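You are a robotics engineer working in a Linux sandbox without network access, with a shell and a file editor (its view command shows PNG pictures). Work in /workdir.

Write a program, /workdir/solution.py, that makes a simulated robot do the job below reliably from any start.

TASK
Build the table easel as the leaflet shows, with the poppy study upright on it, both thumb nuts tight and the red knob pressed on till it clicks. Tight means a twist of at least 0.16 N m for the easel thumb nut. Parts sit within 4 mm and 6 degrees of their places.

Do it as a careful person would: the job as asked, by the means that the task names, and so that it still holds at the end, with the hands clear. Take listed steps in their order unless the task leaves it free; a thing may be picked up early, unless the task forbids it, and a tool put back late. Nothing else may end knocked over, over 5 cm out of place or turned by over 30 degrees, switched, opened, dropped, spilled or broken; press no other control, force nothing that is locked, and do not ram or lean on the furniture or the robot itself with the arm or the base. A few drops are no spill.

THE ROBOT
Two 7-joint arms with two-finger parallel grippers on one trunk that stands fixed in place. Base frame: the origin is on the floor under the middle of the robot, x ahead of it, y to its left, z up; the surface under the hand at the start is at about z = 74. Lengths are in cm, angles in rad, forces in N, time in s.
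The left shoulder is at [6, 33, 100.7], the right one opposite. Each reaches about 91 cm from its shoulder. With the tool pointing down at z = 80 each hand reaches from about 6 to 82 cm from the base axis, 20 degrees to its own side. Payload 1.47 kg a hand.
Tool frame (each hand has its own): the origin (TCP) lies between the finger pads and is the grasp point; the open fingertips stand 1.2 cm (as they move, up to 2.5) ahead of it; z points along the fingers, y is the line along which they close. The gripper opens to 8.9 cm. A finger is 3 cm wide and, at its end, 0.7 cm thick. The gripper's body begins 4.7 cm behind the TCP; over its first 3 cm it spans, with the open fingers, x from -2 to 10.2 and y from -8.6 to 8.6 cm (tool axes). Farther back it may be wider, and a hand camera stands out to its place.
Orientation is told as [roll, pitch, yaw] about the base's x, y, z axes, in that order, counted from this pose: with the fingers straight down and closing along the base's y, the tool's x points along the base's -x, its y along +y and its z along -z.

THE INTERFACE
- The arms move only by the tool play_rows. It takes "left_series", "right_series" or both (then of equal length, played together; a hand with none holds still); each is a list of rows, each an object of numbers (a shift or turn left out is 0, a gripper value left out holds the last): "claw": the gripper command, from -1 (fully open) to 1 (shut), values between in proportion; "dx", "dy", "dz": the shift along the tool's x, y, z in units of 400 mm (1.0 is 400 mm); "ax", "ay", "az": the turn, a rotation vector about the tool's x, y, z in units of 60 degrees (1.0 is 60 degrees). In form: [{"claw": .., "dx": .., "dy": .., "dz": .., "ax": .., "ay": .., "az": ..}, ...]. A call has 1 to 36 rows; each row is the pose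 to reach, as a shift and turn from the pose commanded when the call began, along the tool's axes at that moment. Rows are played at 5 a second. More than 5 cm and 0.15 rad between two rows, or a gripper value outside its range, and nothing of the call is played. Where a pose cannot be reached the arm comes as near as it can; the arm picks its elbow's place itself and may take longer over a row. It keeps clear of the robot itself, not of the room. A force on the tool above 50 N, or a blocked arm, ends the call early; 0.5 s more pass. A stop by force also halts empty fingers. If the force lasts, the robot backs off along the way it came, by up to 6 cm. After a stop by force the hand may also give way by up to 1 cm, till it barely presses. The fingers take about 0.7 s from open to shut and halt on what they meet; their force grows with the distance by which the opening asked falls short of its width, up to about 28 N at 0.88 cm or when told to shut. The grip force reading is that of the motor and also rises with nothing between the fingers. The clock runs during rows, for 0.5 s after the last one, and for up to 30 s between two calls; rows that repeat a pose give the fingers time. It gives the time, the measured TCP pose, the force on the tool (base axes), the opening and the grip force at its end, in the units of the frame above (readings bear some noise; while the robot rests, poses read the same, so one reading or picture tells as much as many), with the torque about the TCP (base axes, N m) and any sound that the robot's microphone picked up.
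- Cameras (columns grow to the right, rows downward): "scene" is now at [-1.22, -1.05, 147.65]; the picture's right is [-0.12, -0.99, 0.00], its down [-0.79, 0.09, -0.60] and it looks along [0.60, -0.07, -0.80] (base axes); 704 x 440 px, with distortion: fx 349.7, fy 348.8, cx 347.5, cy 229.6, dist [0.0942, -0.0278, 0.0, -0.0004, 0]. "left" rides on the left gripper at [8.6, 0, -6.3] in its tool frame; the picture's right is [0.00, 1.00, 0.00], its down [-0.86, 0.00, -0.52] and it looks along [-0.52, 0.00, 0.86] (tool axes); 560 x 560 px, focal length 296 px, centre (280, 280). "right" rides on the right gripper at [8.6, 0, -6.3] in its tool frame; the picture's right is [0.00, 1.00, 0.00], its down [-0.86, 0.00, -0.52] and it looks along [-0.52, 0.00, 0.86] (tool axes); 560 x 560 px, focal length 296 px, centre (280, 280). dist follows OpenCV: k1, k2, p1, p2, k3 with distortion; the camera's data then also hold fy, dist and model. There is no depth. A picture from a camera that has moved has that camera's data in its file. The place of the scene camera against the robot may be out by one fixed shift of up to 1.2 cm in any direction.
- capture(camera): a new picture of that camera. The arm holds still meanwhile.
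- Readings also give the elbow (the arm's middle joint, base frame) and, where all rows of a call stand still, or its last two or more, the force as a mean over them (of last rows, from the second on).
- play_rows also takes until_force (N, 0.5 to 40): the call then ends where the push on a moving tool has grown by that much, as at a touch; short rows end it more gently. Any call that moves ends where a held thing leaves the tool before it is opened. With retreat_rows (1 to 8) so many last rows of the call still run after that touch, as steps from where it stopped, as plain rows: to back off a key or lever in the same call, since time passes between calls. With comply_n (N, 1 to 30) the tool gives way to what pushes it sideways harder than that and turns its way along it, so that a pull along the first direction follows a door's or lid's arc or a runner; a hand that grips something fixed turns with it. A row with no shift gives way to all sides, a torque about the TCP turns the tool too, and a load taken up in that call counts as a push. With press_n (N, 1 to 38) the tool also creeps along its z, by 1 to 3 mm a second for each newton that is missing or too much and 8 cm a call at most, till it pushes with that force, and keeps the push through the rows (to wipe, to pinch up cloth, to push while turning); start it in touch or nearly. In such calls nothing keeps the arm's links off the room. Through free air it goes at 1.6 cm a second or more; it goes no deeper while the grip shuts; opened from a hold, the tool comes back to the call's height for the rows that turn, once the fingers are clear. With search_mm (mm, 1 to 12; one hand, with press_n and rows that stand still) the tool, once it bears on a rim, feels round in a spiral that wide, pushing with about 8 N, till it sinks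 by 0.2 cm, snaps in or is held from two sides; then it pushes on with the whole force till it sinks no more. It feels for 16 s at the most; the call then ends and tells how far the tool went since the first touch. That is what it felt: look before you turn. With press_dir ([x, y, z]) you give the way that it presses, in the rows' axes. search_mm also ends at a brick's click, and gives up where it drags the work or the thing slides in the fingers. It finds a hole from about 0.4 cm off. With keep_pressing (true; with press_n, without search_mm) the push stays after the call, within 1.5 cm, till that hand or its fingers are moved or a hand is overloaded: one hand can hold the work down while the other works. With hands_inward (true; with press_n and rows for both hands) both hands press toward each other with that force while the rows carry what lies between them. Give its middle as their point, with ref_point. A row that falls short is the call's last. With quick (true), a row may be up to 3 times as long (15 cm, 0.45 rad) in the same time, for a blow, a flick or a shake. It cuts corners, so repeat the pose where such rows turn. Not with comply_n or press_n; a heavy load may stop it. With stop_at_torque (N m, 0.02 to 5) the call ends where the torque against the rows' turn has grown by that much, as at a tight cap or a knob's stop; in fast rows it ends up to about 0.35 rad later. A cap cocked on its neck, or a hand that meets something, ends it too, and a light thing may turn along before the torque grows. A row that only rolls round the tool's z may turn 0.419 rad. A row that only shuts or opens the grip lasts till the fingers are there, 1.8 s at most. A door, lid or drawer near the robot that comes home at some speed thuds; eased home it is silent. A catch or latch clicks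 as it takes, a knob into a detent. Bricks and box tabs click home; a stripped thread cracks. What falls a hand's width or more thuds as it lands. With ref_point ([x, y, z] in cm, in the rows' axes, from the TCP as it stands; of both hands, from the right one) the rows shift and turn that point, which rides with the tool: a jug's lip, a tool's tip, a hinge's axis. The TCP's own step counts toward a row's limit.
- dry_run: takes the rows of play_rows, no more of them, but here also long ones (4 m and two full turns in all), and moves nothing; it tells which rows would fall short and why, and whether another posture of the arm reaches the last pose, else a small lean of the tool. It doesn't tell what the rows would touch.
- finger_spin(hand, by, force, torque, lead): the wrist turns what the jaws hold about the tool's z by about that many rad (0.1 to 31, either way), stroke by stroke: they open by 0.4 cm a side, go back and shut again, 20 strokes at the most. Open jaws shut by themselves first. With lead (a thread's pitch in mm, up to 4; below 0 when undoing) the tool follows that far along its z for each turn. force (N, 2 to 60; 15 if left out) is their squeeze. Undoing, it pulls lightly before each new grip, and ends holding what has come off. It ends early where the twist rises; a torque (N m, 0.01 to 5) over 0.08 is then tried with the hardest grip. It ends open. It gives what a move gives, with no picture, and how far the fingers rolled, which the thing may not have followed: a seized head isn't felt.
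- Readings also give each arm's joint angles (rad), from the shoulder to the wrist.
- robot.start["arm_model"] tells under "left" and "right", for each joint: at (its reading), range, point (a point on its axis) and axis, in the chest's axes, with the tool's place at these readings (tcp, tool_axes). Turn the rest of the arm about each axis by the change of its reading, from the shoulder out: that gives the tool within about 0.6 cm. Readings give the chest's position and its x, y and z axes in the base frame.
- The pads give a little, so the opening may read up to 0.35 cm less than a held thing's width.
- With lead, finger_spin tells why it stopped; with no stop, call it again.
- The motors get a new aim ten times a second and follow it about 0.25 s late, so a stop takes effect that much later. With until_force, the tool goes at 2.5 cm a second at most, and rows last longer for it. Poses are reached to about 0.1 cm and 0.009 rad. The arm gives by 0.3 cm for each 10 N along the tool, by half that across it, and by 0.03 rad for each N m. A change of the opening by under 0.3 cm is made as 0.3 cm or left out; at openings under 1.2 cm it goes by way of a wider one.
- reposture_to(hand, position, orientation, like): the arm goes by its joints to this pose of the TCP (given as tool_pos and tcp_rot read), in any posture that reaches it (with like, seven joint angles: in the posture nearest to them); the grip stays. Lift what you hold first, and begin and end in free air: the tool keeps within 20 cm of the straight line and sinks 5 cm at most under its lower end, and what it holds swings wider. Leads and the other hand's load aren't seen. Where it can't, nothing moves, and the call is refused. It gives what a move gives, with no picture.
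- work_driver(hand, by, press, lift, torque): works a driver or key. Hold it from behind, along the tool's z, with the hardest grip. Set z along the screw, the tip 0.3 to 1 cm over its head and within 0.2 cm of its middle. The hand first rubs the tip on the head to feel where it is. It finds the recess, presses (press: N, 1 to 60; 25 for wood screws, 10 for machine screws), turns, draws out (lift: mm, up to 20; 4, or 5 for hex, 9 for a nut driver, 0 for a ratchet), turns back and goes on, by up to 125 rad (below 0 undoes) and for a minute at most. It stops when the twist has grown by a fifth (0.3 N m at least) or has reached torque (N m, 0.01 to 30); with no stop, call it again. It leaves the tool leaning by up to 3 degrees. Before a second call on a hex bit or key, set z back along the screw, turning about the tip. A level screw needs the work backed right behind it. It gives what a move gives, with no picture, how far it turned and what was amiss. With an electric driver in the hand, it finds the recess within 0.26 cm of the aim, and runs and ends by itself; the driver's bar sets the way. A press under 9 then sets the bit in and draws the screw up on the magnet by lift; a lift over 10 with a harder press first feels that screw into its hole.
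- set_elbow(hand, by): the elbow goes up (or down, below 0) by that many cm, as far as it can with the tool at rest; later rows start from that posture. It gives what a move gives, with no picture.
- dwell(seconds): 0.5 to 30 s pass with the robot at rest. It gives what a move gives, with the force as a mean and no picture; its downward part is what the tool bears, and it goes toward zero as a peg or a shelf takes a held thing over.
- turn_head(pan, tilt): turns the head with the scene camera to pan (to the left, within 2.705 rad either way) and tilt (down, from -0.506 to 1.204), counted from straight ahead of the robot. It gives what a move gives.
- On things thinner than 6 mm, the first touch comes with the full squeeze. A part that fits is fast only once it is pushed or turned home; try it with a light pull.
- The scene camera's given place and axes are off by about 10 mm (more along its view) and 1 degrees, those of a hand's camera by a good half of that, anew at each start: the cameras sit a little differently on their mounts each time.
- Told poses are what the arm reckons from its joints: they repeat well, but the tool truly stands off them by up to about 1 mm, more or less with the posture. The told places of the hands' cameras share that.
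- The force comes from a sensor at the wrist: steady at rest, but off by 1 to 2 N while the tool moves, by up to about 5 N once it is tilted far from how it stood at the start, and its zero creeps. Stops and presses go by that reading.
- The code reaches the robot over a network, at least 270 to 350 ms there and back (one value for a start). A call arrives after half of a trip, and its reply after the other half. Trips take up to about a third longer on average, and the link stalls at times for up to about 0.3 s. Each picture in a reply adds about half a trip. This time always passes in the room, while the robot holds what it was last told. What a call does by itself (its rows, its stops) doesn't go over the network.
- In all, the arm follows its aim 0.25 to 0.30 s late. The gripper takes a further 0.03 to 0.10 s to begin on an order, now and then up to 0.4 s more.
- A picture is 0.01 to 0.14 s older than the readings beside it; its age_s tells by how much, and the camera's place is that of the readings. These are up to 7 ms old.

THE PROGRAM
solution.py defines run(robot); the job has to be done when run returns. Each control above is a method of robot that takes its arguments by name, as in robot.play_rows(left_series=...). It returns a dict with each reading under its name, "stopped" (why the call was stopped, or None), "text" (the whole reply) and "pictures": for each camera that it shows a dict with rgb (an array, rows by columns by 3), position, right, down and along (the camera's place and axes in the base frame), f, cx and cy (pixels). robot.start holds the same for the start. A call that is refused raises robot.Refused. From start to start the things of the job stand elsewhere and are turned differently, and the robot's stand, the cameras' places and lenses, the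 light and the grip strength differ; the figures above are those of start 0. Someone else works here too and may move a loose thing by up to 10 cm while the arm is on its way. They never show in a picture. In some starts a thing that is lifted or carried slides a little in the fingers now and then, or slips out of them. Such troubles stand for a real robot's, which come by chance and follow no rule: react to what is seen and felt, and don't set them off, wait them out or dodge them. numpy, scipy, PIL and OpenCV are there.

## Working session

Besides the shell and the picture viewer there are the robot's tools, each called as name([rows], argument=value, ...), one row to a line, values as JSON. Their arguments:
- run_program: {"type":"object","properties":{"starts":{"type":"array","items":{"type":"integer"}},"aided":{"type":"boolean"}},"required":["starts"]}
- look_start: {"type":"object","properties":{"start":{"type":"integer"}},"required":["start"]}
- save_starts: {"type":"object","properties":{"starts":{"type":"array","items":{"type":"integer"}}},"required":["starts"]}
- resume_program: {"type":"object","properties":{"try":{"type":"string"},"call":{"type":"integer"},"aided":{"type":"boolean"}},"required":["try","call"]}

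Start 0 reads:
time_s: 0.0
left_tool_pos: [38.74, 5.15, 106.75]
left_tcp_rot: [-0.004, 0.001, 0.0]
left_contact_force: [0.0, 0.0, 0.0]
left_torque: [0.0, 0.0, 0.0]
left_opening: 8.88
left_gripper_force: 0.0
left_joint angles: [0.628, -0.169, 0.068, 1.934, 0.016, 1.374, -2.45]
left_elbow: [5.99, 32.6, 130.51]
right_tool_pos: [43.95, -46.67, 104.93]
right_tcp_rot: [-0.002, 0.0, 0.003]
right_contact_force: [0.0, 0.0, 0.0]
right_torque: [0.0, 0.0, 0.0]
right_opening: 8.88
right_gripper_force: 0.1
right_joint angles: [-1.45, -0.466, 0.901, 2.058, 0.365, 1.396, 2.468]
right_elbow: [8.91, -22.32, 128.31]
chest position: [0.01, -0.0, 100.7]
chest axes: [[1.0, 0.0004, 0.0], [-0.0004, 1.0, 0.0], [0.0, 0.0, 1.0]]
head pan, tilt: [-0.117, 0.925]
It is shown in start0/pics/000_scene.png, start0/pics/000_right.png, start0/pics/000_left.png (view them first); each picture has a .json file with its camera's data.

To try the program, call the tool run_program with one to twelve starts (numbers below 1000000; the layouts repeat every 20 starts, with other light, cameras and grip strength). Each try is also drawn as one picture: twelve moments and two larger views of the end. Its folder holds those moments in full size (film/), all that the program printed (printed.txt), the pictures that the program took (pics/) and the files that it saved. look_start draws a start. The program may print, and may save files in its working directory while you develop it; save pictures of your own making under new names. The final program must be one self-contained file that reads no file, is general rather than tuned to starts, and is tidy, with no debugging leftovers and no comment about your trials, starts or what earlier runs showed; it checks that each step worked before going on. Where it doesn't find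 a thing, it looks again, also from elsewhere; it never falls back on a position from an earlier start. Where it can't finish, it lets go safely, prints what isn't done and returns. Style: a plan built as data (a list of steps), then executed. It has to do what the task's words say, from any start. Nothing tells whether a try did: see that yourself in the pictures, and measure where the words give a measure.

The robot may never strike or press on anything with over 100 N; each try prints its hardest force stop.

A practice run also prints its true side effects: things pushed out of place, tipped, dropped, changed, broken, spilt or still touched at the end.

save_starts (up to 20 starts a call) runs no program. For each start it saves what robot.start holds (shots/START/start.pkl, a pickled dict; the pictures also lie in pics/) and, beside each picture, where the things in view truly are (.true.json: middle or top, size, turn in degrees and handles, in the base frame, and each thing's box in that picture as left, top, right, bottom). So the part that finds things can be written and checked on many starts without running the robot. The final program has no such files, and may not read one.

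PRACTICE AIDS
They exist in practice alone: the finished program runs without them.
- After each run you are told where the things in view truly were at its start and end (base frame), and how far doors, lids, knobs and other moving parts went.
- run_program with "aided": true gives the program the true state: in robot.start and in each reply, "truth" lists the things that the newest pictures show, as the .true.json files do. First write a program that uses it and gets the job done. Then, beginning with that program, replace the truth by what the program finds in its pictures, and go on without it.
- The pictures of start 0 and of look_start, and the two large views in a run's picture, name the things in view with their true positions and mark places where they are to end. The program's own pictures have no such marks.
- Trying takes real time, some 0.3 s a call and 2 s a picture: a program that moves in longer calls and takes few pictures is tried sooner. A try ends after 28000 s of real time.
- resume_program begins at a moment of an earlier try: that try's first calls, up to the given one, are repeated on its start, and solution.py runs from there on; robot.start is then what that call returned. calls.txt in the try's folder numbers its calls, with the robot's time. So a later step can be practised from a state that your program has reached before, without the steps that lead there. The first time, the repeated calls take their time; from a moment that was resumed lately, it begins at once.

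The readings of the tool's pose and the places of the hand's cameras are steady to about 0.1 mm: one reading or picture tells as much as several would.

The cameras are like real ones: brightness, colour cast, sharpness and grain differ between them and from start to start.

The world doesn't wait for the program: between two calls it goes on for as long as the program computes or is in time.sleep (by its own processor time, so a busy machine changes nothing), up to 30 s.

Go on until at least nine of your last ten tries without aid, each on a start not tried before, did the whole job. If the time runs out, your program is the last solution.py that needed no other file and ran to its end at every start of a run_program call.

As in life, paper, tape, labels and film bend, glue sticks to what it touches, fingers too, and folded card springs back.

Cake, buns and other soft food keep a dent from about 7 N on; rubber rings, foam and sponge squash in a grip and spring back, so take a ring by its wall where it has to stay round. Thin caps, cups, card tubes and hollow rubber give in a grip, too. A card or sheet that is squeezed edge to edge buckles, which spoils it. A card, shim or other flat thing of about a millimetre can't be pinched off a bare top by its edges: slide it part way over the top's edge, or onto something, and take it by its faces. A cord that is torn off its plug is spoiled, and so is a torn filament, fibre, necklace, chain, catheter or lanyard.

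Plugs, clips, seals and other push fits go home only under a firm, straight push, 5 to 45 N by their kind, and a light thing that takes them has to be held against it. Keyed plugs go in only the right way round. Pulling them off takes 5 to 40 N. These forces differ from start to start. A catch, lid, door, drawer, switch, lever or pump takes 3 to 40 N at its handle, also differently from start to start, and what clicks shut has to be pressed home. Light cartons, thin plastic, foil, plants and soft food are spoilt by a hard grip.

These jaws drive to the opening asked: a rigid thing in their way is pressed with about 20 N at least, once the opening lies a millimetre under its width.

```bash
cd /workdir; ls -laR . | head -50; cat start0/pics/*.json; nproc; free -g; python3 -c "import numpy, scipy, cv2, PIL, sys; print(sys.version, numpy.__version__, scipy.__version__, cv2.__version__, PIL.__version__)"
```

```text
.:
total 16
drwxr-xr-x  4 agent agent 4096 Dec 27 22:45 .
drwxr-xr-x 22 root  root  4096 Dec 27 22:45 ..
drwxr-xr-x  2 agent agent 4096 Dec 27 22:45 pics
drwxr-xr-x  3 agent agent 4096 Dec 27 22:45 start0

./pics:
total 8
drwxr-xr-x 2 agent agent 4096 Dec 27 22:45 .
drwxr-xr-x 4 agent agent 4096 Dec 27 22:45 ..

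./start0:
total 12
drwxr-xr-x 3 agent agent 4096 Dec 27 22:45 .
drwxr-xr-x 4 agent agent 4096 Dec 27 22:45 ..
drwxr-xr-x 2 agent agent 4096 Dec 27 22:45 pics

./start0/pics:
total 1256
drwxr-xr-x 2 agent agent   4096 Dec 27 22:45 .
drwxr-xr-x 3 agent agent   4096 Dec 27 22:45 ..
-rw-r--r-- 1 agent agent    191 Jan  1  1970 000_left.json
-rw-r--r-- 1 agent agent 403469 Jan  1  1970 000_left.png
-rw-r--r-- 1 agent agent    196 Jan  1  1970 000_right.json
-rw-r--r-- 1 agent agent 409656 Jan  1  1970 000_right.png
-rw-r--r-- 1 agent agent    269 Jan  1  1970 000_scene.json
-rw-r--r-- 1 agent agent 445065 Jan  1  1970 000_scene.png
{"position": [30.21, 5.27, 113.11], "right": [0.0015, 1.0, -0.0046], "down": [0.8565, 0.0011, 0.516], "along": [0.516, -0.0047, -0.8565], "f": 296.3, "cx": 280.0, "cy": 280.0, "age_s": 0.029}{"position": [35.33, -46.68, 111.15], "right": [-0.0018, 1.0, -0.0023], "down": [0.8559, 0.0028, 0.5173], "along": [0.5173, -0.0009, -0.8559], "f": 296.3, "cx": 280.0, "cy": 280.0, "age_s": 0.029}{"position": [-1.22, -1.05, 147.65], "right": [-0.1164, -0.9932, 0.0], "down": [-0.7934, 0.093, -0.6015], "along": [0.5974, -0.07, -0.7988], "f": 349.7, "cx": 347.5, "cy": 229.6, "fy": 348.8, "dist": [0.0942, -0.0278, 0.0, -0.0004, 0], "model": "radial", "age_s": 0.02}2
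               total        used        free      shared  buff/cache   available
Mem:               3           0           3           0           0           3
Swap:              0           0           0
3.13.15 (main, Aug  5 2026, 12:25:43) [GCC 15.3.0] 2.3.5 1.16.1 4.12.0 12.3.0
```

View /workdir/start0/pics/000_scene.png

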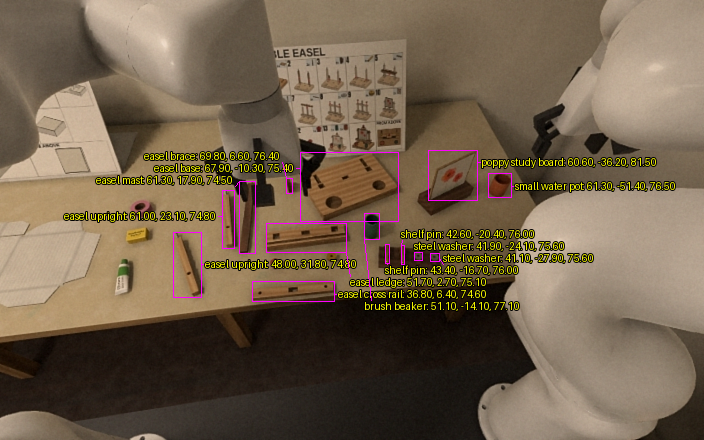

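View /workdir/start0/pics/000_left.png

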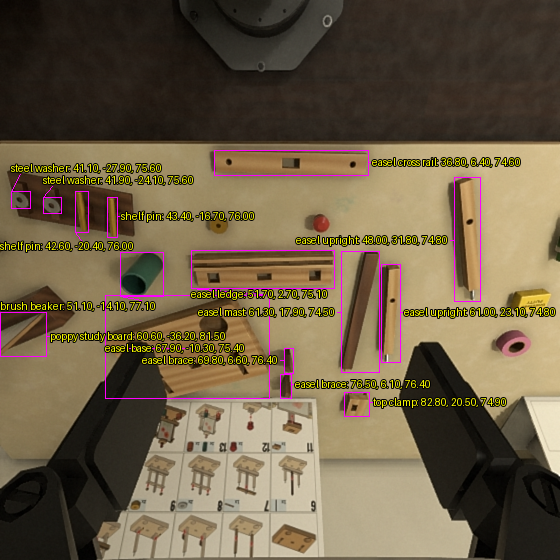

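View /workdir/start0/pics/000_right.png

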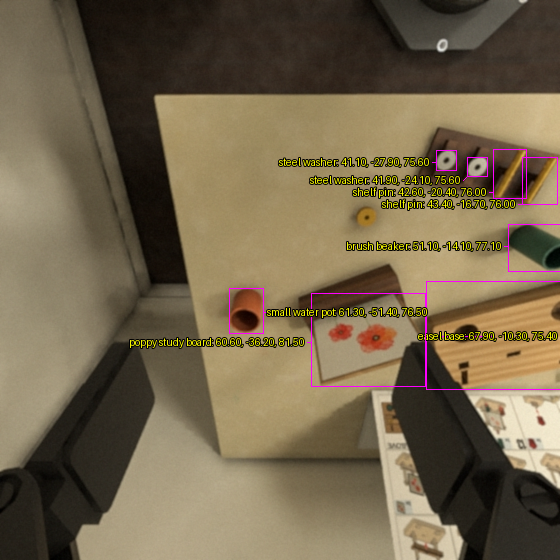

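save_starts(starts=[0,1,2,3,4,5,6,7,8,9,10,11,12,13,14,15,16,17,18,19])

```text
shots/0: start.pkl, pics/000_scene.true.json, pics/000_right.true.json, pics/000_left.true.json
shots/1: start.pkl, pics/000_scene.true.json, pics/000_right.true.json, pics/000_left.true.json
shots/2: start.pkl, pics/000_scene.true.json, pics/000_right.true.json, pics/000_left.true.json
shots/3: start.pkl, pics/000_scene.true.json, pics/000_right.true.json, pics/000_left.true.json
shots/4: start.pkl, pics/000_scene.true.json, pics/000_right.true.json, pics/000_left.true.json
shots/5: start.pkl, pics/000_scene.true.json, pics/000_right.true.json, pics/000_left.true.json
shots/6: start.pkl, pics/000_scene.true.json, pics/000_right.true.json, pics/000_left.true.json
shots/7: start.pkl, pics/000_scene.true.json, pics/000_right.true.json, pics/000_left.true.json
shots/8: start.pkl, pics/000_scene.true.json, pics/000_right.true.json, pics/000_left.true.json
shots/9: start.pkl, pics/000_scene.true.json, pics/000_right.true.json, pics/000_left.true.json
shots/10: start.pkl, pics/000_scene.true.json, pics/000_right.true.json, pics/000_left.true.json
shots/11: start.pkl, pics/000_scene.true.json, pics/000_right.true.json, pics/000_left.true.json
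shots/12: start.pkl, pics/000_scene.true.json, pics/000_right.true.json, pics/000_left.true.json
shots/13: start.pkl, pics/000_scene.true.json, pics/000_right.true.json, pics/000_left.true.json
shots/14: start.pkl, pics/000_scene.true.json, pics/000_right.true.json, pics/000_left.true.json
shots/15: start.pkl, pics/000_scene.true.json, pics/000_right.true.json, pics/000_left.true.json
shots/16: start.pkl, pics/000_scene.true.json, pics/000_right.true.json, pics/000_left.true.json
shots/17: start.pkl, pics/000_scene.true.json, pics/000_right.true.json, pics/000_left.true.json
shots/18: start.pkl, pics/000_scene.true.json, pics/000_right.true.json, pics/000_left.true.json
shots/19: start.pkl, pics/000_scene.true.json, pics/000_right.true.json, pics/000_left.true.json
```

```bash
cd /workdir; ls -la shots/0 shots/0/pics; cat shots/0/pics/000_scene.true.json; echo; echo; cat shots/0/pics/000_left.true.json; echo;echo; cat shots/0/pics/000_right.true.json; python3 -c "
import pickle
s=pickle.load(open('shots/0/start.pkl','rb'))
for k,v in s.items():
    if k=='pictures':
        for c,p in v.items(): print(c,{a:(b if a!='rgb' else b.shape) for a,b in p.items()})
    else: print(k,':',v)
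"
```

```text
shots/0:
total 2764
drwxr-xr-x  3 agent agent    4096 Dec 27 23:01 .
drwxr-xr-x 22 agent agent    4096 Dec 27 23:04 ..
drwxr-xr-x  2 agent agent    4096 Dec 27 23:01 pics
-rw-r--r--  1 agent agent 2815704 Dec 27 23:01 start.pkl

shots/0/pics:
total 1272
drwxr-xr-x 2 agent agent   4096 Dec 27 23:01 .
drwxr-xr-x 3 agent agent   4096 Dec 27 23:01 ..
-rw-r--r-- 1 agent agent    191 Jan  1  1970 000_left.json
-rw-r--r-- 1 agent agent 395946 Jan  1  1970 000_left.png
-rw-r--r-- 1 agent agent   2615 Jan  1  1970 000_left.true.json
-rw-r--r-- 1 agent agent    196 Jan  1  1970 000_right.json
-rw-r--r-- 1 agent agent 418786 Jan  1  1970 000_right.png
-rw-r--r-- 1 agent agent   2421 Jan  1  1970 000_right.true.json
-rw-r--r-- 1 agent agent    269 Jan  1  1970 000_scene.json
-rw-r--r-- 1 agent agent 449960 Jan  1  1970 000_scene.png
-rw-r--r-- 1 agent agent   2595 Jan  1  1970 000_scene.true.json
{"time_s": 0.0, "things": [{"name": "easel base", "centre": [67.9, -10.3, 75.4], "size": [23.0, 16.0, 2.8], "yaw": -70.0, "tilt": 0, "foot_top_z": [74.0, 76.8], "box": [300, 152, 398, 221]}, {"name": "easel upright", "centre": [48.0, 31.8, 74.8], "size": [1.6, 1.6, 19.7], "yaw": -68.0, "tilt": 90, "foot_top_z": [74.0, 75.6], "box": [173, 232, 201, 297]}, {"name": "easel brace", "centre": [69.8, 6.6, 76.4], "size": [1.0, 4.0, 4.8], "yaw": -80.0, "tilt": 0, "foot_top_z": [74.0, 78.8], "box": [286, 178, 292, 193]}, {"name": "shelf pin", "centre": [43.4, -16.7, 76.0], "size": [0.8, 5.2, 0.8], "yaw": -101.0, "tilt": 0, "foot_top_z": [75.6, 76.4], "box": [385, 244, 389, 263]}, {"name": "steel washer", "centre": [41.9, -24.1, 75.6], "size": [2.0, 2.0, 0.3], "yaw": -101.0, "tilt": 0, "foot_top_z": [75.5, 75.8], "box": [414, 252, 422, 260]}, {"name": "easel upright", "centre": [61.0,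 23.1, 74.8], "size": [1.6, 1.6, 19.7], "yaw": -82.0, "tilt": 90, "foot_top_z": [74.0, 75.6], "box": [222, 190, 234, 248]}, {"name": "easel brace", "centre": [76.5, 6.1, 76.4], "size": [1.0, 4.0, 4.8], "yaw": -105.0, "tilt": 0, "foot_top_z": [74.0, 78.8]}, {"name": "shelf pin", "centre": [42.6, -20.4, 76.0], "size": [0.8, 5.2, 0.8], "yaw": -101.0, "tilt": 0, "foot_top_z": [75.6, 76.4], "box": [401, 245, 404, 264]}, {"name": "steel washer", "centre": [41.1, -27.9, 75.6], "size": [2.0, 2.0, 0.3], "yaw": -101.0, "tilt": 0, "foot_top_z": [75.5, 75.8], "box": [430, 253, 439, 261]}, {"name": "easel ledge", "centre": [51.7, 2.7, 75.1], "size": [20.0, 5.1, 2.2], "yaw": -88.0, "tilt": 0, "foot_top_z": [74.0, 76.2], "box": [266, 223, 346, 252]}, {"name": "easel mast", "centre": [61.3, 17.9, 74.5], "size": [2.0, 1.0, 24.4], "yaw": -92.0, "tilt": 90, "foot_top_z": [74.0, 75.0], "box": [239, 181, 255, 253]}, {"name": "easel cross rail", "centre": [36.8, 6.4, 74.6], "size": [18.4, 2.4, 1.2], "yaw": 89.0, "tilt": 0, "foot_top_z": [74.0, 75.2], "box": [252, 281, 334, 301]}, {"name": "poppy study board", "centre": [60.6, -36.2, 81.5], "size": [12.4, 0.5, 13.8], "yaw": -66.0, "tilt": 0, "foot_top_z": [74.6, 88.4], "box": [428, 150, 477, 200]}, {"name": "top clamp", "centre": [82.8, 20.5, 74.9], "size": [5.2, 3.7, 1.8], "yaw": 176.0, "tilt": 0, "foot_top_z": [74.0, 75.8]}, {"name": "small water pot", "centre": [61.3, -51.4, 76.5], "size": [4.4, 4.4, 5.0], "yaw": 131.0, "tilt": 0, "foot_top_z": [74.0, 79.0], "box": [488, 173, 511, 197]}, {"name": "brush beaker", "centre": [51.1, -14.1, 77.1], "size": [3.6, 3.6, 6.2], "yaw": 107.0, "tilt": 0, "foot_top_z": [74.0, 80.2], "box": [364, 213, 379, 239]}]}

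{"time_s": 0.0, "things": [{"name": "easel base", "centre": [67.9, -10.3, 75.4], "size": [23.0, 16.0, 2.8], "yaw": -70.0, "tilt": 0, "foot_top_z": [74.0, 76.8], "box": [105, 295, 269, 398]}, {"name": "easel upright", "centre": [48.0, 31.8, 74.8], "size": [1.6, 1.6, 19.7], "yaw": -68.0, "tilt": 90, "foot_top_z": [74.0, 75.6], "box": [454, 177, 480, 301]}, {"name": "easel brace", "centre": [69.8, 6.6, 76.4], "size": [1.0, 4.0, 4.8], "yaw": -80.0, "tilt": 0, "foot_top_z": [74.0, 78.8], "box": [284, 348, 293, 373]}, {"name": "shelf pin", "centre": [43.4, -16.7, 76.0], "size": [0.8, 5.2, 0.8], "yaw": -101.0, "tilt": 0, "foot_top_z": [75.6, 76.4], "box": [107, 197, 117, 237]}, {"name": "steel washer", "centre": [41.9, -24.1, 75.6], "size": [2.0, 2.0, 0.3], "yaw": -101.0, "tilt": 0, "foot_top_z": [75.5, 75.8], "box": [43, 197, 61, 213]}, {"name": "easel upright", "centre": [61.0, 23.1, 74.8], "size": [1.6, 1.6, 19.7], "yaw": -82.0, "tilt": 90, "foot_top_z": [74.0, 75.6], "box": [381, 264, 400, 362]}, {"name": "easel brace", "centre": [76.5, 6.1, 76.4], "size": [1.0, 4.0, 4.8], "yaw": -105.0, "tilt": 0, "foot_top_z": [74.0, 78.8], "box": [280, 374, 291, 398]}, {"name": "shelf pin", "centre": [42.6, -20.4, 76.0], "size": [0.8, 5.2, 0.8], "yaw": -101.0, "tilt": 0, "foot_top_z": [75.6, 76.4], "box": [75, 191, 88, 232]}, {"name": "steel washer", "centre": [41.1, -27.9, 75.6], "size": [2.0, 2.0, 0.3], "yaw": -101.0, "tilt": 0, "foot_top_z": [75.5, 75.8], "box": [11, 191, 30, 208]}, {"name": "easel ledge", "centre": [51.7, 2.7, 75.1], "size": [20.0, 5.1, 2.2], "yaw": -88.0, "tilt": 0, "foot_top_z": [74.0, 76.2], "box": [191, 250, 334, 288]}, {"name": "easel mast", "centre": [61.3, 17.9, 74.5], "size": [2.0, 1.0, 24.4], "yaw": -92.0, "tilt": 90, "foot_top_z": [74.0, 75.0], "box": [341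, 251, 379, 372]}, {"name": "easel cross rail", "centre": [36.8, 6.4, 74.6], "size": [18.4, 2.4, 1.2], "yaw": 89.0, "tilt": 0, "foot_top_z": [74.0, 75.2], "box": [214, 150, 368, 175]}, {"name": "poppy study board", "centre": [60.6, -36.2, 81.5], "size": [12.4, 0.5, 13.8], "yaw": -66.0, "tilt": 0, "foot_top_z": [74.6, 88.4], "box": [0, 312, 46, 356]}, {"name": "top clamp", "centre": [82.8, 20.5, 74.9], "size": [5.2, 3.7, 1.8], "yaw": 176.0, "tilt": 0, "foot_top_z": [74.0, 75.8], "box": [344, 392, 369, 416]}, {"name": "small water pot", "centre": [61.3, -51.4, 76.5], "size": [4.4, 4.4, 5.0], "yaw": 131.0, "tilt": 0, "foot_top_z": [74.0, 79.0]}, {"name": "brush beaker", "centre": [51.1, -14.1, 77.1], "size": [3.6, 3.6, 6.2], "yaw": 107.0, "tilt": 0, "foot_top_z": [74.0, 80.2], "box": [120, 252, 163, 296]}]}

{"time_s": 0.0, "things": [{"name": "easel base", "centre": [67.9, -10.3, 75.4], "size": [23.0, 16.0, 2.8], "yaw": -70.0, "tilt": 0, "foot_top_z": [74.0, 76.8], "box": [426, 281, 560, 389]}, {"name": "easel upright", "centre": [48.0, 31.8, 74.8], "size": [1.6, 1.6, 19.7], "yaw": -68.0, "tilt": 90, "foot_top_z": [74.0, 75.6]}, {"name": "easel brace", "centre": [69.8, 6.6, 76.4], "size": [1.0, 4.0, 4.8], "yaw": -80.0, "tilt": 0, "foot_top_z": [74.0, 78.8]}, {"name": "shelf pin", "centre": [43.4, -16.7, 76.0], "size": [0.8, 5.2, 0.8], "yaw": -101.0, "tilt": 0, "foot_top_z": [75.6, 76.4], "box": [522, 157, 557, 204]}, {"name": "steel washer", "centre": [41.9, -24.1, 75.6], "size": [2.0, 2.0, 0.3], "yaw": -101.0, "tilt": 0, "foot_top_z": [75.5, 75.8], "box": [467, 157, 487, 176]}, {"name": "easel upright", "centre": [61.0, 23.1, 74.8], "size": [1.6, 1.6, 19.7], "yaw": -82.0, "tilt": 90, "foot_top_z": [74.0, 75.6]}, {"name": "easel brace", "centre": [76.5, 6.1, 76.4], "size":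 [1.0, 4.0, 4.8], "yaw": -105.0, "tilt": 0, "foot_top_z": [74.0, 78.8]}, {"name": "shelf pin", "centre": [42.6, -20.4, 76.0], "size": [0.8, 5.2, 0.8], "yaw": -101.0, "tilt": 0, "foot_top_z": [75.6, 76.4], "box": [493, 149, 526, 198]}, {"name": "steel washer", "centre": [41.1, -27.9, 75.6], "size": [2.0, 2.0, 0.3], "yaw": -101.0, "tilt": 0, "foot_top_z": [75.5, 75.8], "box": [436, 150, 456, 170]}, {"name": "easel ledge", "centre": [51.7, 2.7, 75.1], "size": [20.0, 5.1, 2.2], "yaw": -88.0, "tilt": 0, "foot_top_z": [74.0, 76.2]}, {"name": "easel mast", "centre": [61.3, 17.9, 74.5], "size": [2.0, 1.0, 24.4], "yaw": -92.0, "tilt": 90, "foot_top_z": [74.0, 75.0]}, {"name": "easel cross rail", "centre": [36.8, 6.4, 74.6], "size": [18.4, 2.4, 1.2], "yaw": 89.0, "tilt": 0, "foot_top_z": [74.0, 75.2]}, {"name": "poppy study board", "centre": [60.6, -36.2, 81.5], "size": [12.4, 0.5, 13.8], "yaw": -66.0, "tilt": 0, "foot_top_z": [74.6, 88.4], "box": [311, 293, 425, 386]}, {"name": "top clamp", "centre": [82.8, 20.5, 74.9], "size": [5.2, 3.7, 1.8], "yaw": 176.0, "tilt": 0, "foot_top_z": [74.0, 75.8]}, {"name": "small water pot", "centre": [61.3, -51.4, 76.5], "size": [4.4, 4.4, 5.0], "yaw": 131.0, "tilt": 0, "foot_top_z": [74.0, 79.0], "box": [229, 288, 263, 333]}, {"name": "brush beaker", "centre": [51.1, -14.1, 77.1], "size": [3.6, 3.6, 6.2], "yaw": 107.0, "tilt": 0, "foot_top_z": [74.0, 80.2], "box": [508, 224, 560, 271]}]}stopped : None
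text : time_s: 0.0
left_tool_pos: [38.74, 5.15, 106.75]
left_tcp_rot: [-0.004, 0.001, 0.0]
left_contact_force: [0.0, 0.0, 0.0]
left_torque: [0.0, 0.0, 0.0]
left_opening: 8.88
left_gripper_force: 0.0
left_joint angles: [0.628, -0.169, 0.068, 1.934, 0.016, 1.374, -2.45]
left_elbow: [5.99, 32.6, 130.51]
right_tool_pos: [43.95, -46.67, 104.93]
right_tcp_rot: [-0.002, 0.0, 0.003]
right_contact_force: [0.0, 0.0, 0.0]
right_torque: [0.0, 0.0, 0.0]
right_opening: 8.88
right_gripper_force: 0.1
right_joint angles: [-1.45, -0.466, 0.901, 2.058, 0.365, 1.396, 2.468]
right_elbow: [8.91, -22.32, 128.31]
chest position: [0.01, -0.0, 100.7]
chest axes: [[1.0, 0.0004, 0.0], [-0.0004, 1.0, 0.0], [0.0, 0.0, 1.0]]
head pan, tilt: [-0.117, 0.925]
time_s : 0.0
left_tool_pos : [38.74, 5.15, 106.75]
left_tcp_rot : [-0.004, 0.001, 0.0]
left_contact_force : [0.0, 0.0, 0.0]
left_torque : [0.0, 0.0, 0.0]
left_opening : 8.88
left_gripper_force : 0.0
left_joint angles : [0.628, -0.169, 0.068, 1.934, 0.016, 1.374, -2.45]
left_elbow : [5.99, 32.6, 130.51]
right_tool_pos : [43.95, -46.67, 104.93]
right_tcp_rot : [-0.002, 0.0, 0.003]
right_contact_force : [0.0, 0.0, 0.0]
right_torque : [0.0, 0.0, 0.0]
right_opening : 8.88
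right_gripper_force : 0.1
right_joint angles : [-1.45, -0.466, 0.901, 2.058, 0.365, 1.396, 2.468]
right_elbow : [8.91, -22.32, 128.31]
chest position : [0.01, -0.0, 100.7]
chest axes : [[1.0, 0.0004, 0.0], [-0.0004, 1.0, 0.0], [0.0, 0.0, 1.0]]
head pan, tilt : [-0.117, 0.925]
scene {'position': array([ -1.22,  -1.05, 147.65]), 'right': array([-0.1164, -0.9932,  0.    ]), 'down': array([-0.7934,  0.093 , -0.6015]), 'along': array([ 0.5974, -0.07  , -0.7988]), 'f': 349.7, 'cx': 347.5, 'cy': 229.6, 'fy': 348.8, 'dist': array([ 0.0942, -0.0278,  0.    , -0.0004,  0.    ]), 'model': 'radial', 'age_s': 0.02, 'rgb': (440, 704, 3)}
right {'position': array([ 35.33, -46.68, 111.15]), 'right': array([-0.0018,  1.    , -0.0023]), 'down': array([0.8559, 0.0028, 0.5173]), 'along': array([ 0.5173, -0.0009, -0.8559]), 'f': 296.3, 'cx': 280.0, 'cy': 280.0, 'age_s': 0.029, 'rgb': (560, 560, 3)}
left {'position': array([ 30.21,   5.27, 113.11]), 'right': array([ 0.0015,  1.    , -0.0046]), 'down': array([0.8565, 0.0011, 0.516 ]), 'along': array([ 0.516 , -0.0047, -0.8565]), 'f': 296.3, 'cx': 280.0, 'cy': 280.0, 'age_s': 0.029, 'rgb': (560, 560, 3)}
arm_model : {'left': {'at': [0.62762, -0.16842, 0.06877, 1.93452, 0.01553, 1.37392, -2.45027], 'range': [[-3.05433, 3.05433], [-2.02458, 2.05949], [-3.05433, 3.05433], [-0.05236, 3.15905], [-3.05433, 3.05433], [-1.65806, 3.10669], [-3.05433, 3.05433]], 'point': [[6.0, 33.0, 0.0], [6.0, 33.0, 0.0], [2.02, 35.88, 28.89], [5.99, 32.56, 29.76], [32.94, 10.06, 30.71], [32.94, 10.06, 30.71], [38.77, 5.17, 21.02]], 'axis': [[0.0, 0.0, -1.0], [0.5872, 0.8095, 0.0], [0.1357, -0.0985, -0.9858], [0.6407, 0.7677, 0.0115], [-0.7546, 0.6268, 0.1944], [0.6384, 0.7697, -0.0036], [0.0014, 0.0036, 1.0]], 'slides': [False, False, False, False, False, False, False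], 'tcp': [38.75, 5.12, 6.04], 'tool_axes': [[-1.0, 0.001, 0.0014], [0.001, 1.0, -0.0036], [-0.0014, -0.0036, -1.0]]}, 'right': {'at': [-1.45124, -0.46618, 0.90094, 2.05827, 0.3646, 1.39696, 2.4679], 'range': [[-3.05433, 3.05433], [-2.02458, 2.05949], [-3.05433, 3.05433], [-0.05236, 3.15905], [-3.05433, 3.05433], [-1.65806, 3.10669], [-3.05433, 3.05433]], 'point': [[6.0, -33.0, 0.0], [6.0, -33.0, 0.0], [4.43, -19.92, 26.17], [8.86, -22.32, 27.64], [37.98, -41.92, 28.88], [37.98, -41.92, 28.88], [43.93, -46.66, 19.19]], 'axis': [[0.0, 0.0, 1.0], [0.9929, 0.1193, 0.0], [-0.0536, 0.4463, 0.8933], [0.5329, 0.7693, -0.3524], [0.7712, -0.6129, -0.1719], [0.622, 0.783, -0.0012], [0.0001, -0.0016, -1.0]], 'slides': [False, False, False, False, False, False, False], 'tcp': [43.93, -46.69, 4.21], 'tool_axes': [[-1.0, -0.0023, -0.0001], [-0.0023, 1.0, -0.0016], [0.0001, -0.0016, -1.0]]}}
```

```bash
cd /workdir; mkdir -p v; cat > montage.py <<'E'
import sys,cv2,numpy as np
def montage(files,out,cols,scale=1):
    ims=[cv2.imread(f) for f in files]
    ims=[cv2.resize(i,None,fx=scale,fy=scale,interpolation=cv2.INTER_CUBIC if scale>1 else cv2.INTER_AREA) for i in ims]
    h=max(i.shape[0] for i in ims); w=max(i.shape[1] for i in ims)
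    rows=(len(ims)+cols-1)//cols
    M=np.zeros((rows*h,cols*w,3),np.uint8)
    for k,i in enumerate(ims):
        cv2.putText(i,files[k][-28:],(3,12),0,0.4,(0,255,255),1)
        M[(k//cols)*h:(k//cols)*h+i.shape[0],(k%cols)*w:(k%cols)*w+i.shape[1]]=i
    cv2.imwrite(out,M)
if __name__=='__main__':
    montage(sys.argv[4:],sys.argv[1],int(sys.argv[2]),float(sys.argv[3]))
E
python3 montage.py v/m1.png 3 1 shots/{0,1,2,3,4,5,6,7,8}/pics/000_scene.png;python3 montage.py v/m2.png 3 1 shots/{9,10,11,12,13,14,15,16,17,18,19}/pics/000_scene.png
python3 - <<'E'
import json
for s in range(20):
    t=json.load(open(f'/workdir/shots/{s}/pics/000_scene.true.json'))['things']
    print(s,'; '.join(f"{x['name'].replace('easel ','')[:7]} {x['centre'][0]:.0f},{x['centre'][1]:.0f},{x['yaw']:.0f}" for x in t))
print()
import collections
d=collections.defaultdict(set)
for s in range(20):
    t=json.load(open(f'/workdir/shots/{s}/pics/000_scene.true.json'))['things']
    for x in t: d[x['name']].add((tuple(x['size']),x['tilt'],tuple(x['foot_top_z'])))
for k,v in d.items(): print(k,v)
E
```

```text
0 base 68,-10,-70; upright 48,32,-68; brace 70,7,-80; shelf p 43,-17,-101; steel w 42,-24,-101; upright 61,23,-82; brace 76,6,-105; shelf p 43,-20,-101; steel w 41,-28,-101; ledge 52,3,-88; mast 61,18,-92; cross r 37,6,89; poppy s 61,-36,-66; top cla 83,20,176; small w 61,-51,131; brush b 51,-14,107
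1 base 53,-21,93; upright 36,21,-110; brace 46,-5,-59; shelf p 33,-28,-88; steel w 33,-36,-88; upright 40,13,-94; brace 64,-1,-103; shelf p 33,-32,-88; steel w 33,-40,-88; ledge 38,-12,-98; mast 44,7,-92; cross r 29,-6,-82; poppy s 62,-45,-66; top cla 63,7,-36; small w 50,-39,-55; brush b 40,-57,-173
2 base 61,-11,-75; upright 58,30,-90; brace 46,6,-65; shelf p 41,-24,-98; steel w 40,-32,-98; upright 51,23,-109; brace 64,5,-101; shelf p 40,-28,-98; steel w 39,-36,-98; ledge 43,-7,-82; mast 49,12,-80; cross r 34,-8,98; poppy s 60,-34,-89; top cla 70,11,-112; small w 48,-30,3; brush b 40,-47,128
3 base 56,-16,10; upright 43,26,-96; brace 55,1,-77; shelf p 32,-19,-76; steel w 34,-26,-76; upright 45,19,-101; brace 66,4,-103; shelf p 33,-23,-76; steel w 35,-30,-76; ledge 37,-4,-95; mast 50,12,-82; cross r 28,-2,-94; poppy s 55,-38,-90; top cla 72,18,42; small w 65,-32,-65; brush b 34,-44,109
4 base 71,-14,-91; upright 59,27,-86; brace 60,6,-90; shelf p 58,-21,-97; steel w 57,-29,-97; upright 54,20,-103; brace 70,8,-88; shelf p 57,-25,-97; steel w 56,-32,-97; ledge 57,-7,-85; mast 62,13,-86; cross r 47,-1,-81; poppy s 74,-36,-99; top cla 86,16,169; small w 65,-55,-170; brush b 52,-40,-9
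5 base 52,-9,-65; upright 42,33,-77; brace 42,9,-92; shelf p 30,-15,-86; steel w 30,-23,-86; upright 34,26,-104; brace 60,8,-115; shelf p 30,-19,-86; steel w 31,-26,-86; ledge 34,5,-92; mast 39,19,-91; cross r 26,2,-84; poppy s 48,-33,-122; top cla 60,31,-50; small w 27,-38,-22; brush b 21,-22,-47
6 base 62,-5,-77; upright 48,29,-93; brace 62,15,-107; shelf p 40,-16,-66; steel w 43,-23,-66; upright 48,24,-91; brace 62,11,-88; shelf p 42,-20,-66; steel w 45,-27,-66; ledge 44,4,-85; mast 46,17,-92; cross r 35,1,-91; poppy s 60,-28,-89; top cla 62,26,76; small w 62,-46,-111; brush b 50,-48,25
7 base 59,-11,-97; upright 54,28,-63; brace 54,4,-103; shelf p 45,-18,-94; steel w 44,-26,-94; upright 44,18,-94; brace 70,8,-106; shelf p 45,-22,-94; steel w 44,-30,-94; ledge 42,-1,-85; mast 52,12,-93; cross r 34,-3,-87; poppy s 62,-37,-98; top cla 84,5,-104; small w 47,-37,-31; brush b 45,-46,-44
8 base 59,-10,-83; upright 45,27,-90; brace 52,7,-126; shelf p 42,-17,-83; steel w 43,-25,-83; upright 53,20,-102; brace 62,6,-70; shelf p 42,-21,-83; steel w 43,-29,-83; ledge 39,0,72; mast 50,13,-90; cross r 34,-29,-99; poppy s 65,-40,-111; top cla 66,25,84; small w 49,-45,-28; brush b 51,-36,172
9 base 71,-2,-15; upright 64,31,-91; brace 64,10,-94; shelf p 49,-16,-90; steel w 49,-24,-90; upright 63,24,-95; brace 72,11,-95; shelf p 49,-20,-90; steel w 49,-28,-90; ledge 54,0,-90; mast 63,15,-88; cross r 47,2,-85; poppy s 66,-32,-66; top cla 89,20,-10; small w 56,-45,-166; brush b 56,-36,39
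10 base 63,-9,-79; upright 47,32,-83; brace 53,9,-70; shelf p 44,-15,-96; steel w 43,-23,-96; upright 50,24,-81; brace 69,10,-108; shelf p 43,-19,-96; steel w 42,-27,-96; ledge 43,3,-94; mast 50,17,-83; cross r 33,17,88; poppy s 61,-30,-87; top cla 70,16,-8; small w 53,-34,-154; brush b 53,-45,32
11 base 56,-5,78; upright 47,29,-100; brace 48,14,-106; shelf p 33,-24,-77; steel w 35,-32,-77; upright 43,24,-90; brace 57,14,-97; shelf p 34,-28,-77; steel w 36,-35,-77; ledge 40,3,-94; mast 46,20,-94; cross r 32,6,-79; poppy s 64,-36,-81; top cla 64,13,-64; small w 56,-25,-90; brush b 54,-35,147
12 base 50,-8,86; upright 33,29,-95; brace 52,15,-82; shelf p 29,-17,-87; steel w 30,-24,-87; upright 37,23,-91; brace 54,8,-121; shelf p 29,-21,-87; steel w 30,-28,-87; ledge 34,4,73; mast 34,18,-88; cross r 23,-2,92; poppy s 42,-31,-106; top cla 59,25,22; small w 25,-37,-60; brush b 54,-31,163
13 base 52,-10,-86; upright 39,32,-87; brace 46,5,-97; shelf p 37,-16,-119; steel w 34,-22,-119; upright 42,25,-82; brace 53,6,-101; shelf p 36,-19,-119; steel w 32,-26,-119; ledge 38,2,-91; mast 47,19,-88; cross r 32,6,89; poppy s 64,-34,-96; top cla 66,26,101; small w 30,-9,80; brush b 35,-43,-167
14 base 71,-6,80; upright 57,29,-80; brace 63,10,-72; shelf p 49,-14,-108; steel w 46,-21,-108; upright 58,24,-90; brace 78,11,-89; shelf p 48,-17,-108; steel w 45,-25,-108; ledge 54,4,-97; mast 62,19,-84; cross r 46,4,-91; poppy s 61,-30,-107; top cla 68,38,177; small w 52,-44,-168; brush b 78,-32,12
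15 base 56,-9,-91; upright 38,25,-108; brace 42,7,-91; shelf p 34,-23,-97; steel w 33,-31,-97; upright 42,17,-92; brace 60,6,-96; shelf p 33,-27,-97; steel w 32,-34,-97; ledge 40,-8,-98; mast 51,11,-92; cross r 31,-10,-82; poppy s 57,-34,-63; top cla 61,28,-31; small w 44,-31,131; brush b 36,-44,64
16 base 70,-8,91; upright 55,25,-106; brace 57,-1,-91; shelf p 48,-30,-97; steel w 47,-37,-97; upright 47,18,-86; brace 67,7,-109; shelf p 48,-34,-97; steel w 47,-41,-97; ledge 48,-2,-77; mast 51,14,-89; cross r 38,0,-88; poppy s 64,-29,-87; top cla 81,17,-154; small w 72,-26,4; brush b 57,-17,-35
17 base 61,-4,-16; upright 50,34,-78; brace 52,12,-110; shelf p 36,-15,-85; steel w 37,-23,-85; upright 55,27,-80; brace 71,11,-68; shelf p 36,-19,-85; steel w 37,-27,-85; ledge 42,2,95; mast 51,18,-90; cross r 34,-2,-93; poppy s 54,-32,-75; top cla 71,18,-138; small w 42,-45,101; brush b 65,-26,-106
18 base 61,-6,-76; upright 50,31,-96; brace 53,11,-57; shelf p 42,-22,-108; steel w 40,-29,-108; upright 43,25,-101; brace 71,10,-87; shelf p 41,-25,-108; steel w 38,-33,-108; ledge 42,-3,-97; mast 50,15,-90; cross r 34,9,-89; poppy s 60,-28,-67; top cla 59,39,5; small w 60,-44,48; brush b 46,-44,-104
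19 base 56,-13,-107; upright 43,27,-122; brace 47,3,-103; shelf p 37,-23,-88; steel w 37,-30,-88; upright 42,17,-86; brace 53,5,-105; shelf p 37,-26,-88; steel w 37,-34,-88; ledge 39,-3,-95; mast 48,11,-95; cross r 30,-8,-107; poppy s 60,-37,-115; top cla 67,20,45; small w 33,-42,-23; brush b 38,-55,-63

easel base {((23.0, 16.0, 2.8), 0, (74.0, 76.8))}
easel upright {((1.6, 1.6, 19.7), 90, (74.0, 75.6))}
easel brace {((1.0, 4.0, 4.8), 0, (74.0, 78.8))}
shelf pin {((0.8, 5.2, 0.8), 0, (75.6, 76.4))}
steel washer {((2.0, 2.0, 0.3), 0, (75.5, 75.8))}
easel ledge {((20.0, 5.1, 2.2), 0, (74.0, 76.2))}
easel mast {((2.0, 1.0, 24.4), 90, (74.0, 75.0))}
easel cross rail {((18.4, 2.4, 1.2), 0, (74.0, 75.2))}
poppy study board {((12.4, 0.5, 13.8), 0, (74.6, 88.4))}
top clamp {((5.2, 3.7, 1.8), 0, (74.0, 75.8))}
small water pot {((4.4, 4.4, 5.0), 0, (74.0, 79.0))}
brush beaker {((3.6, 3.6, 6.2), 0, (74.0, 80.2))}
```

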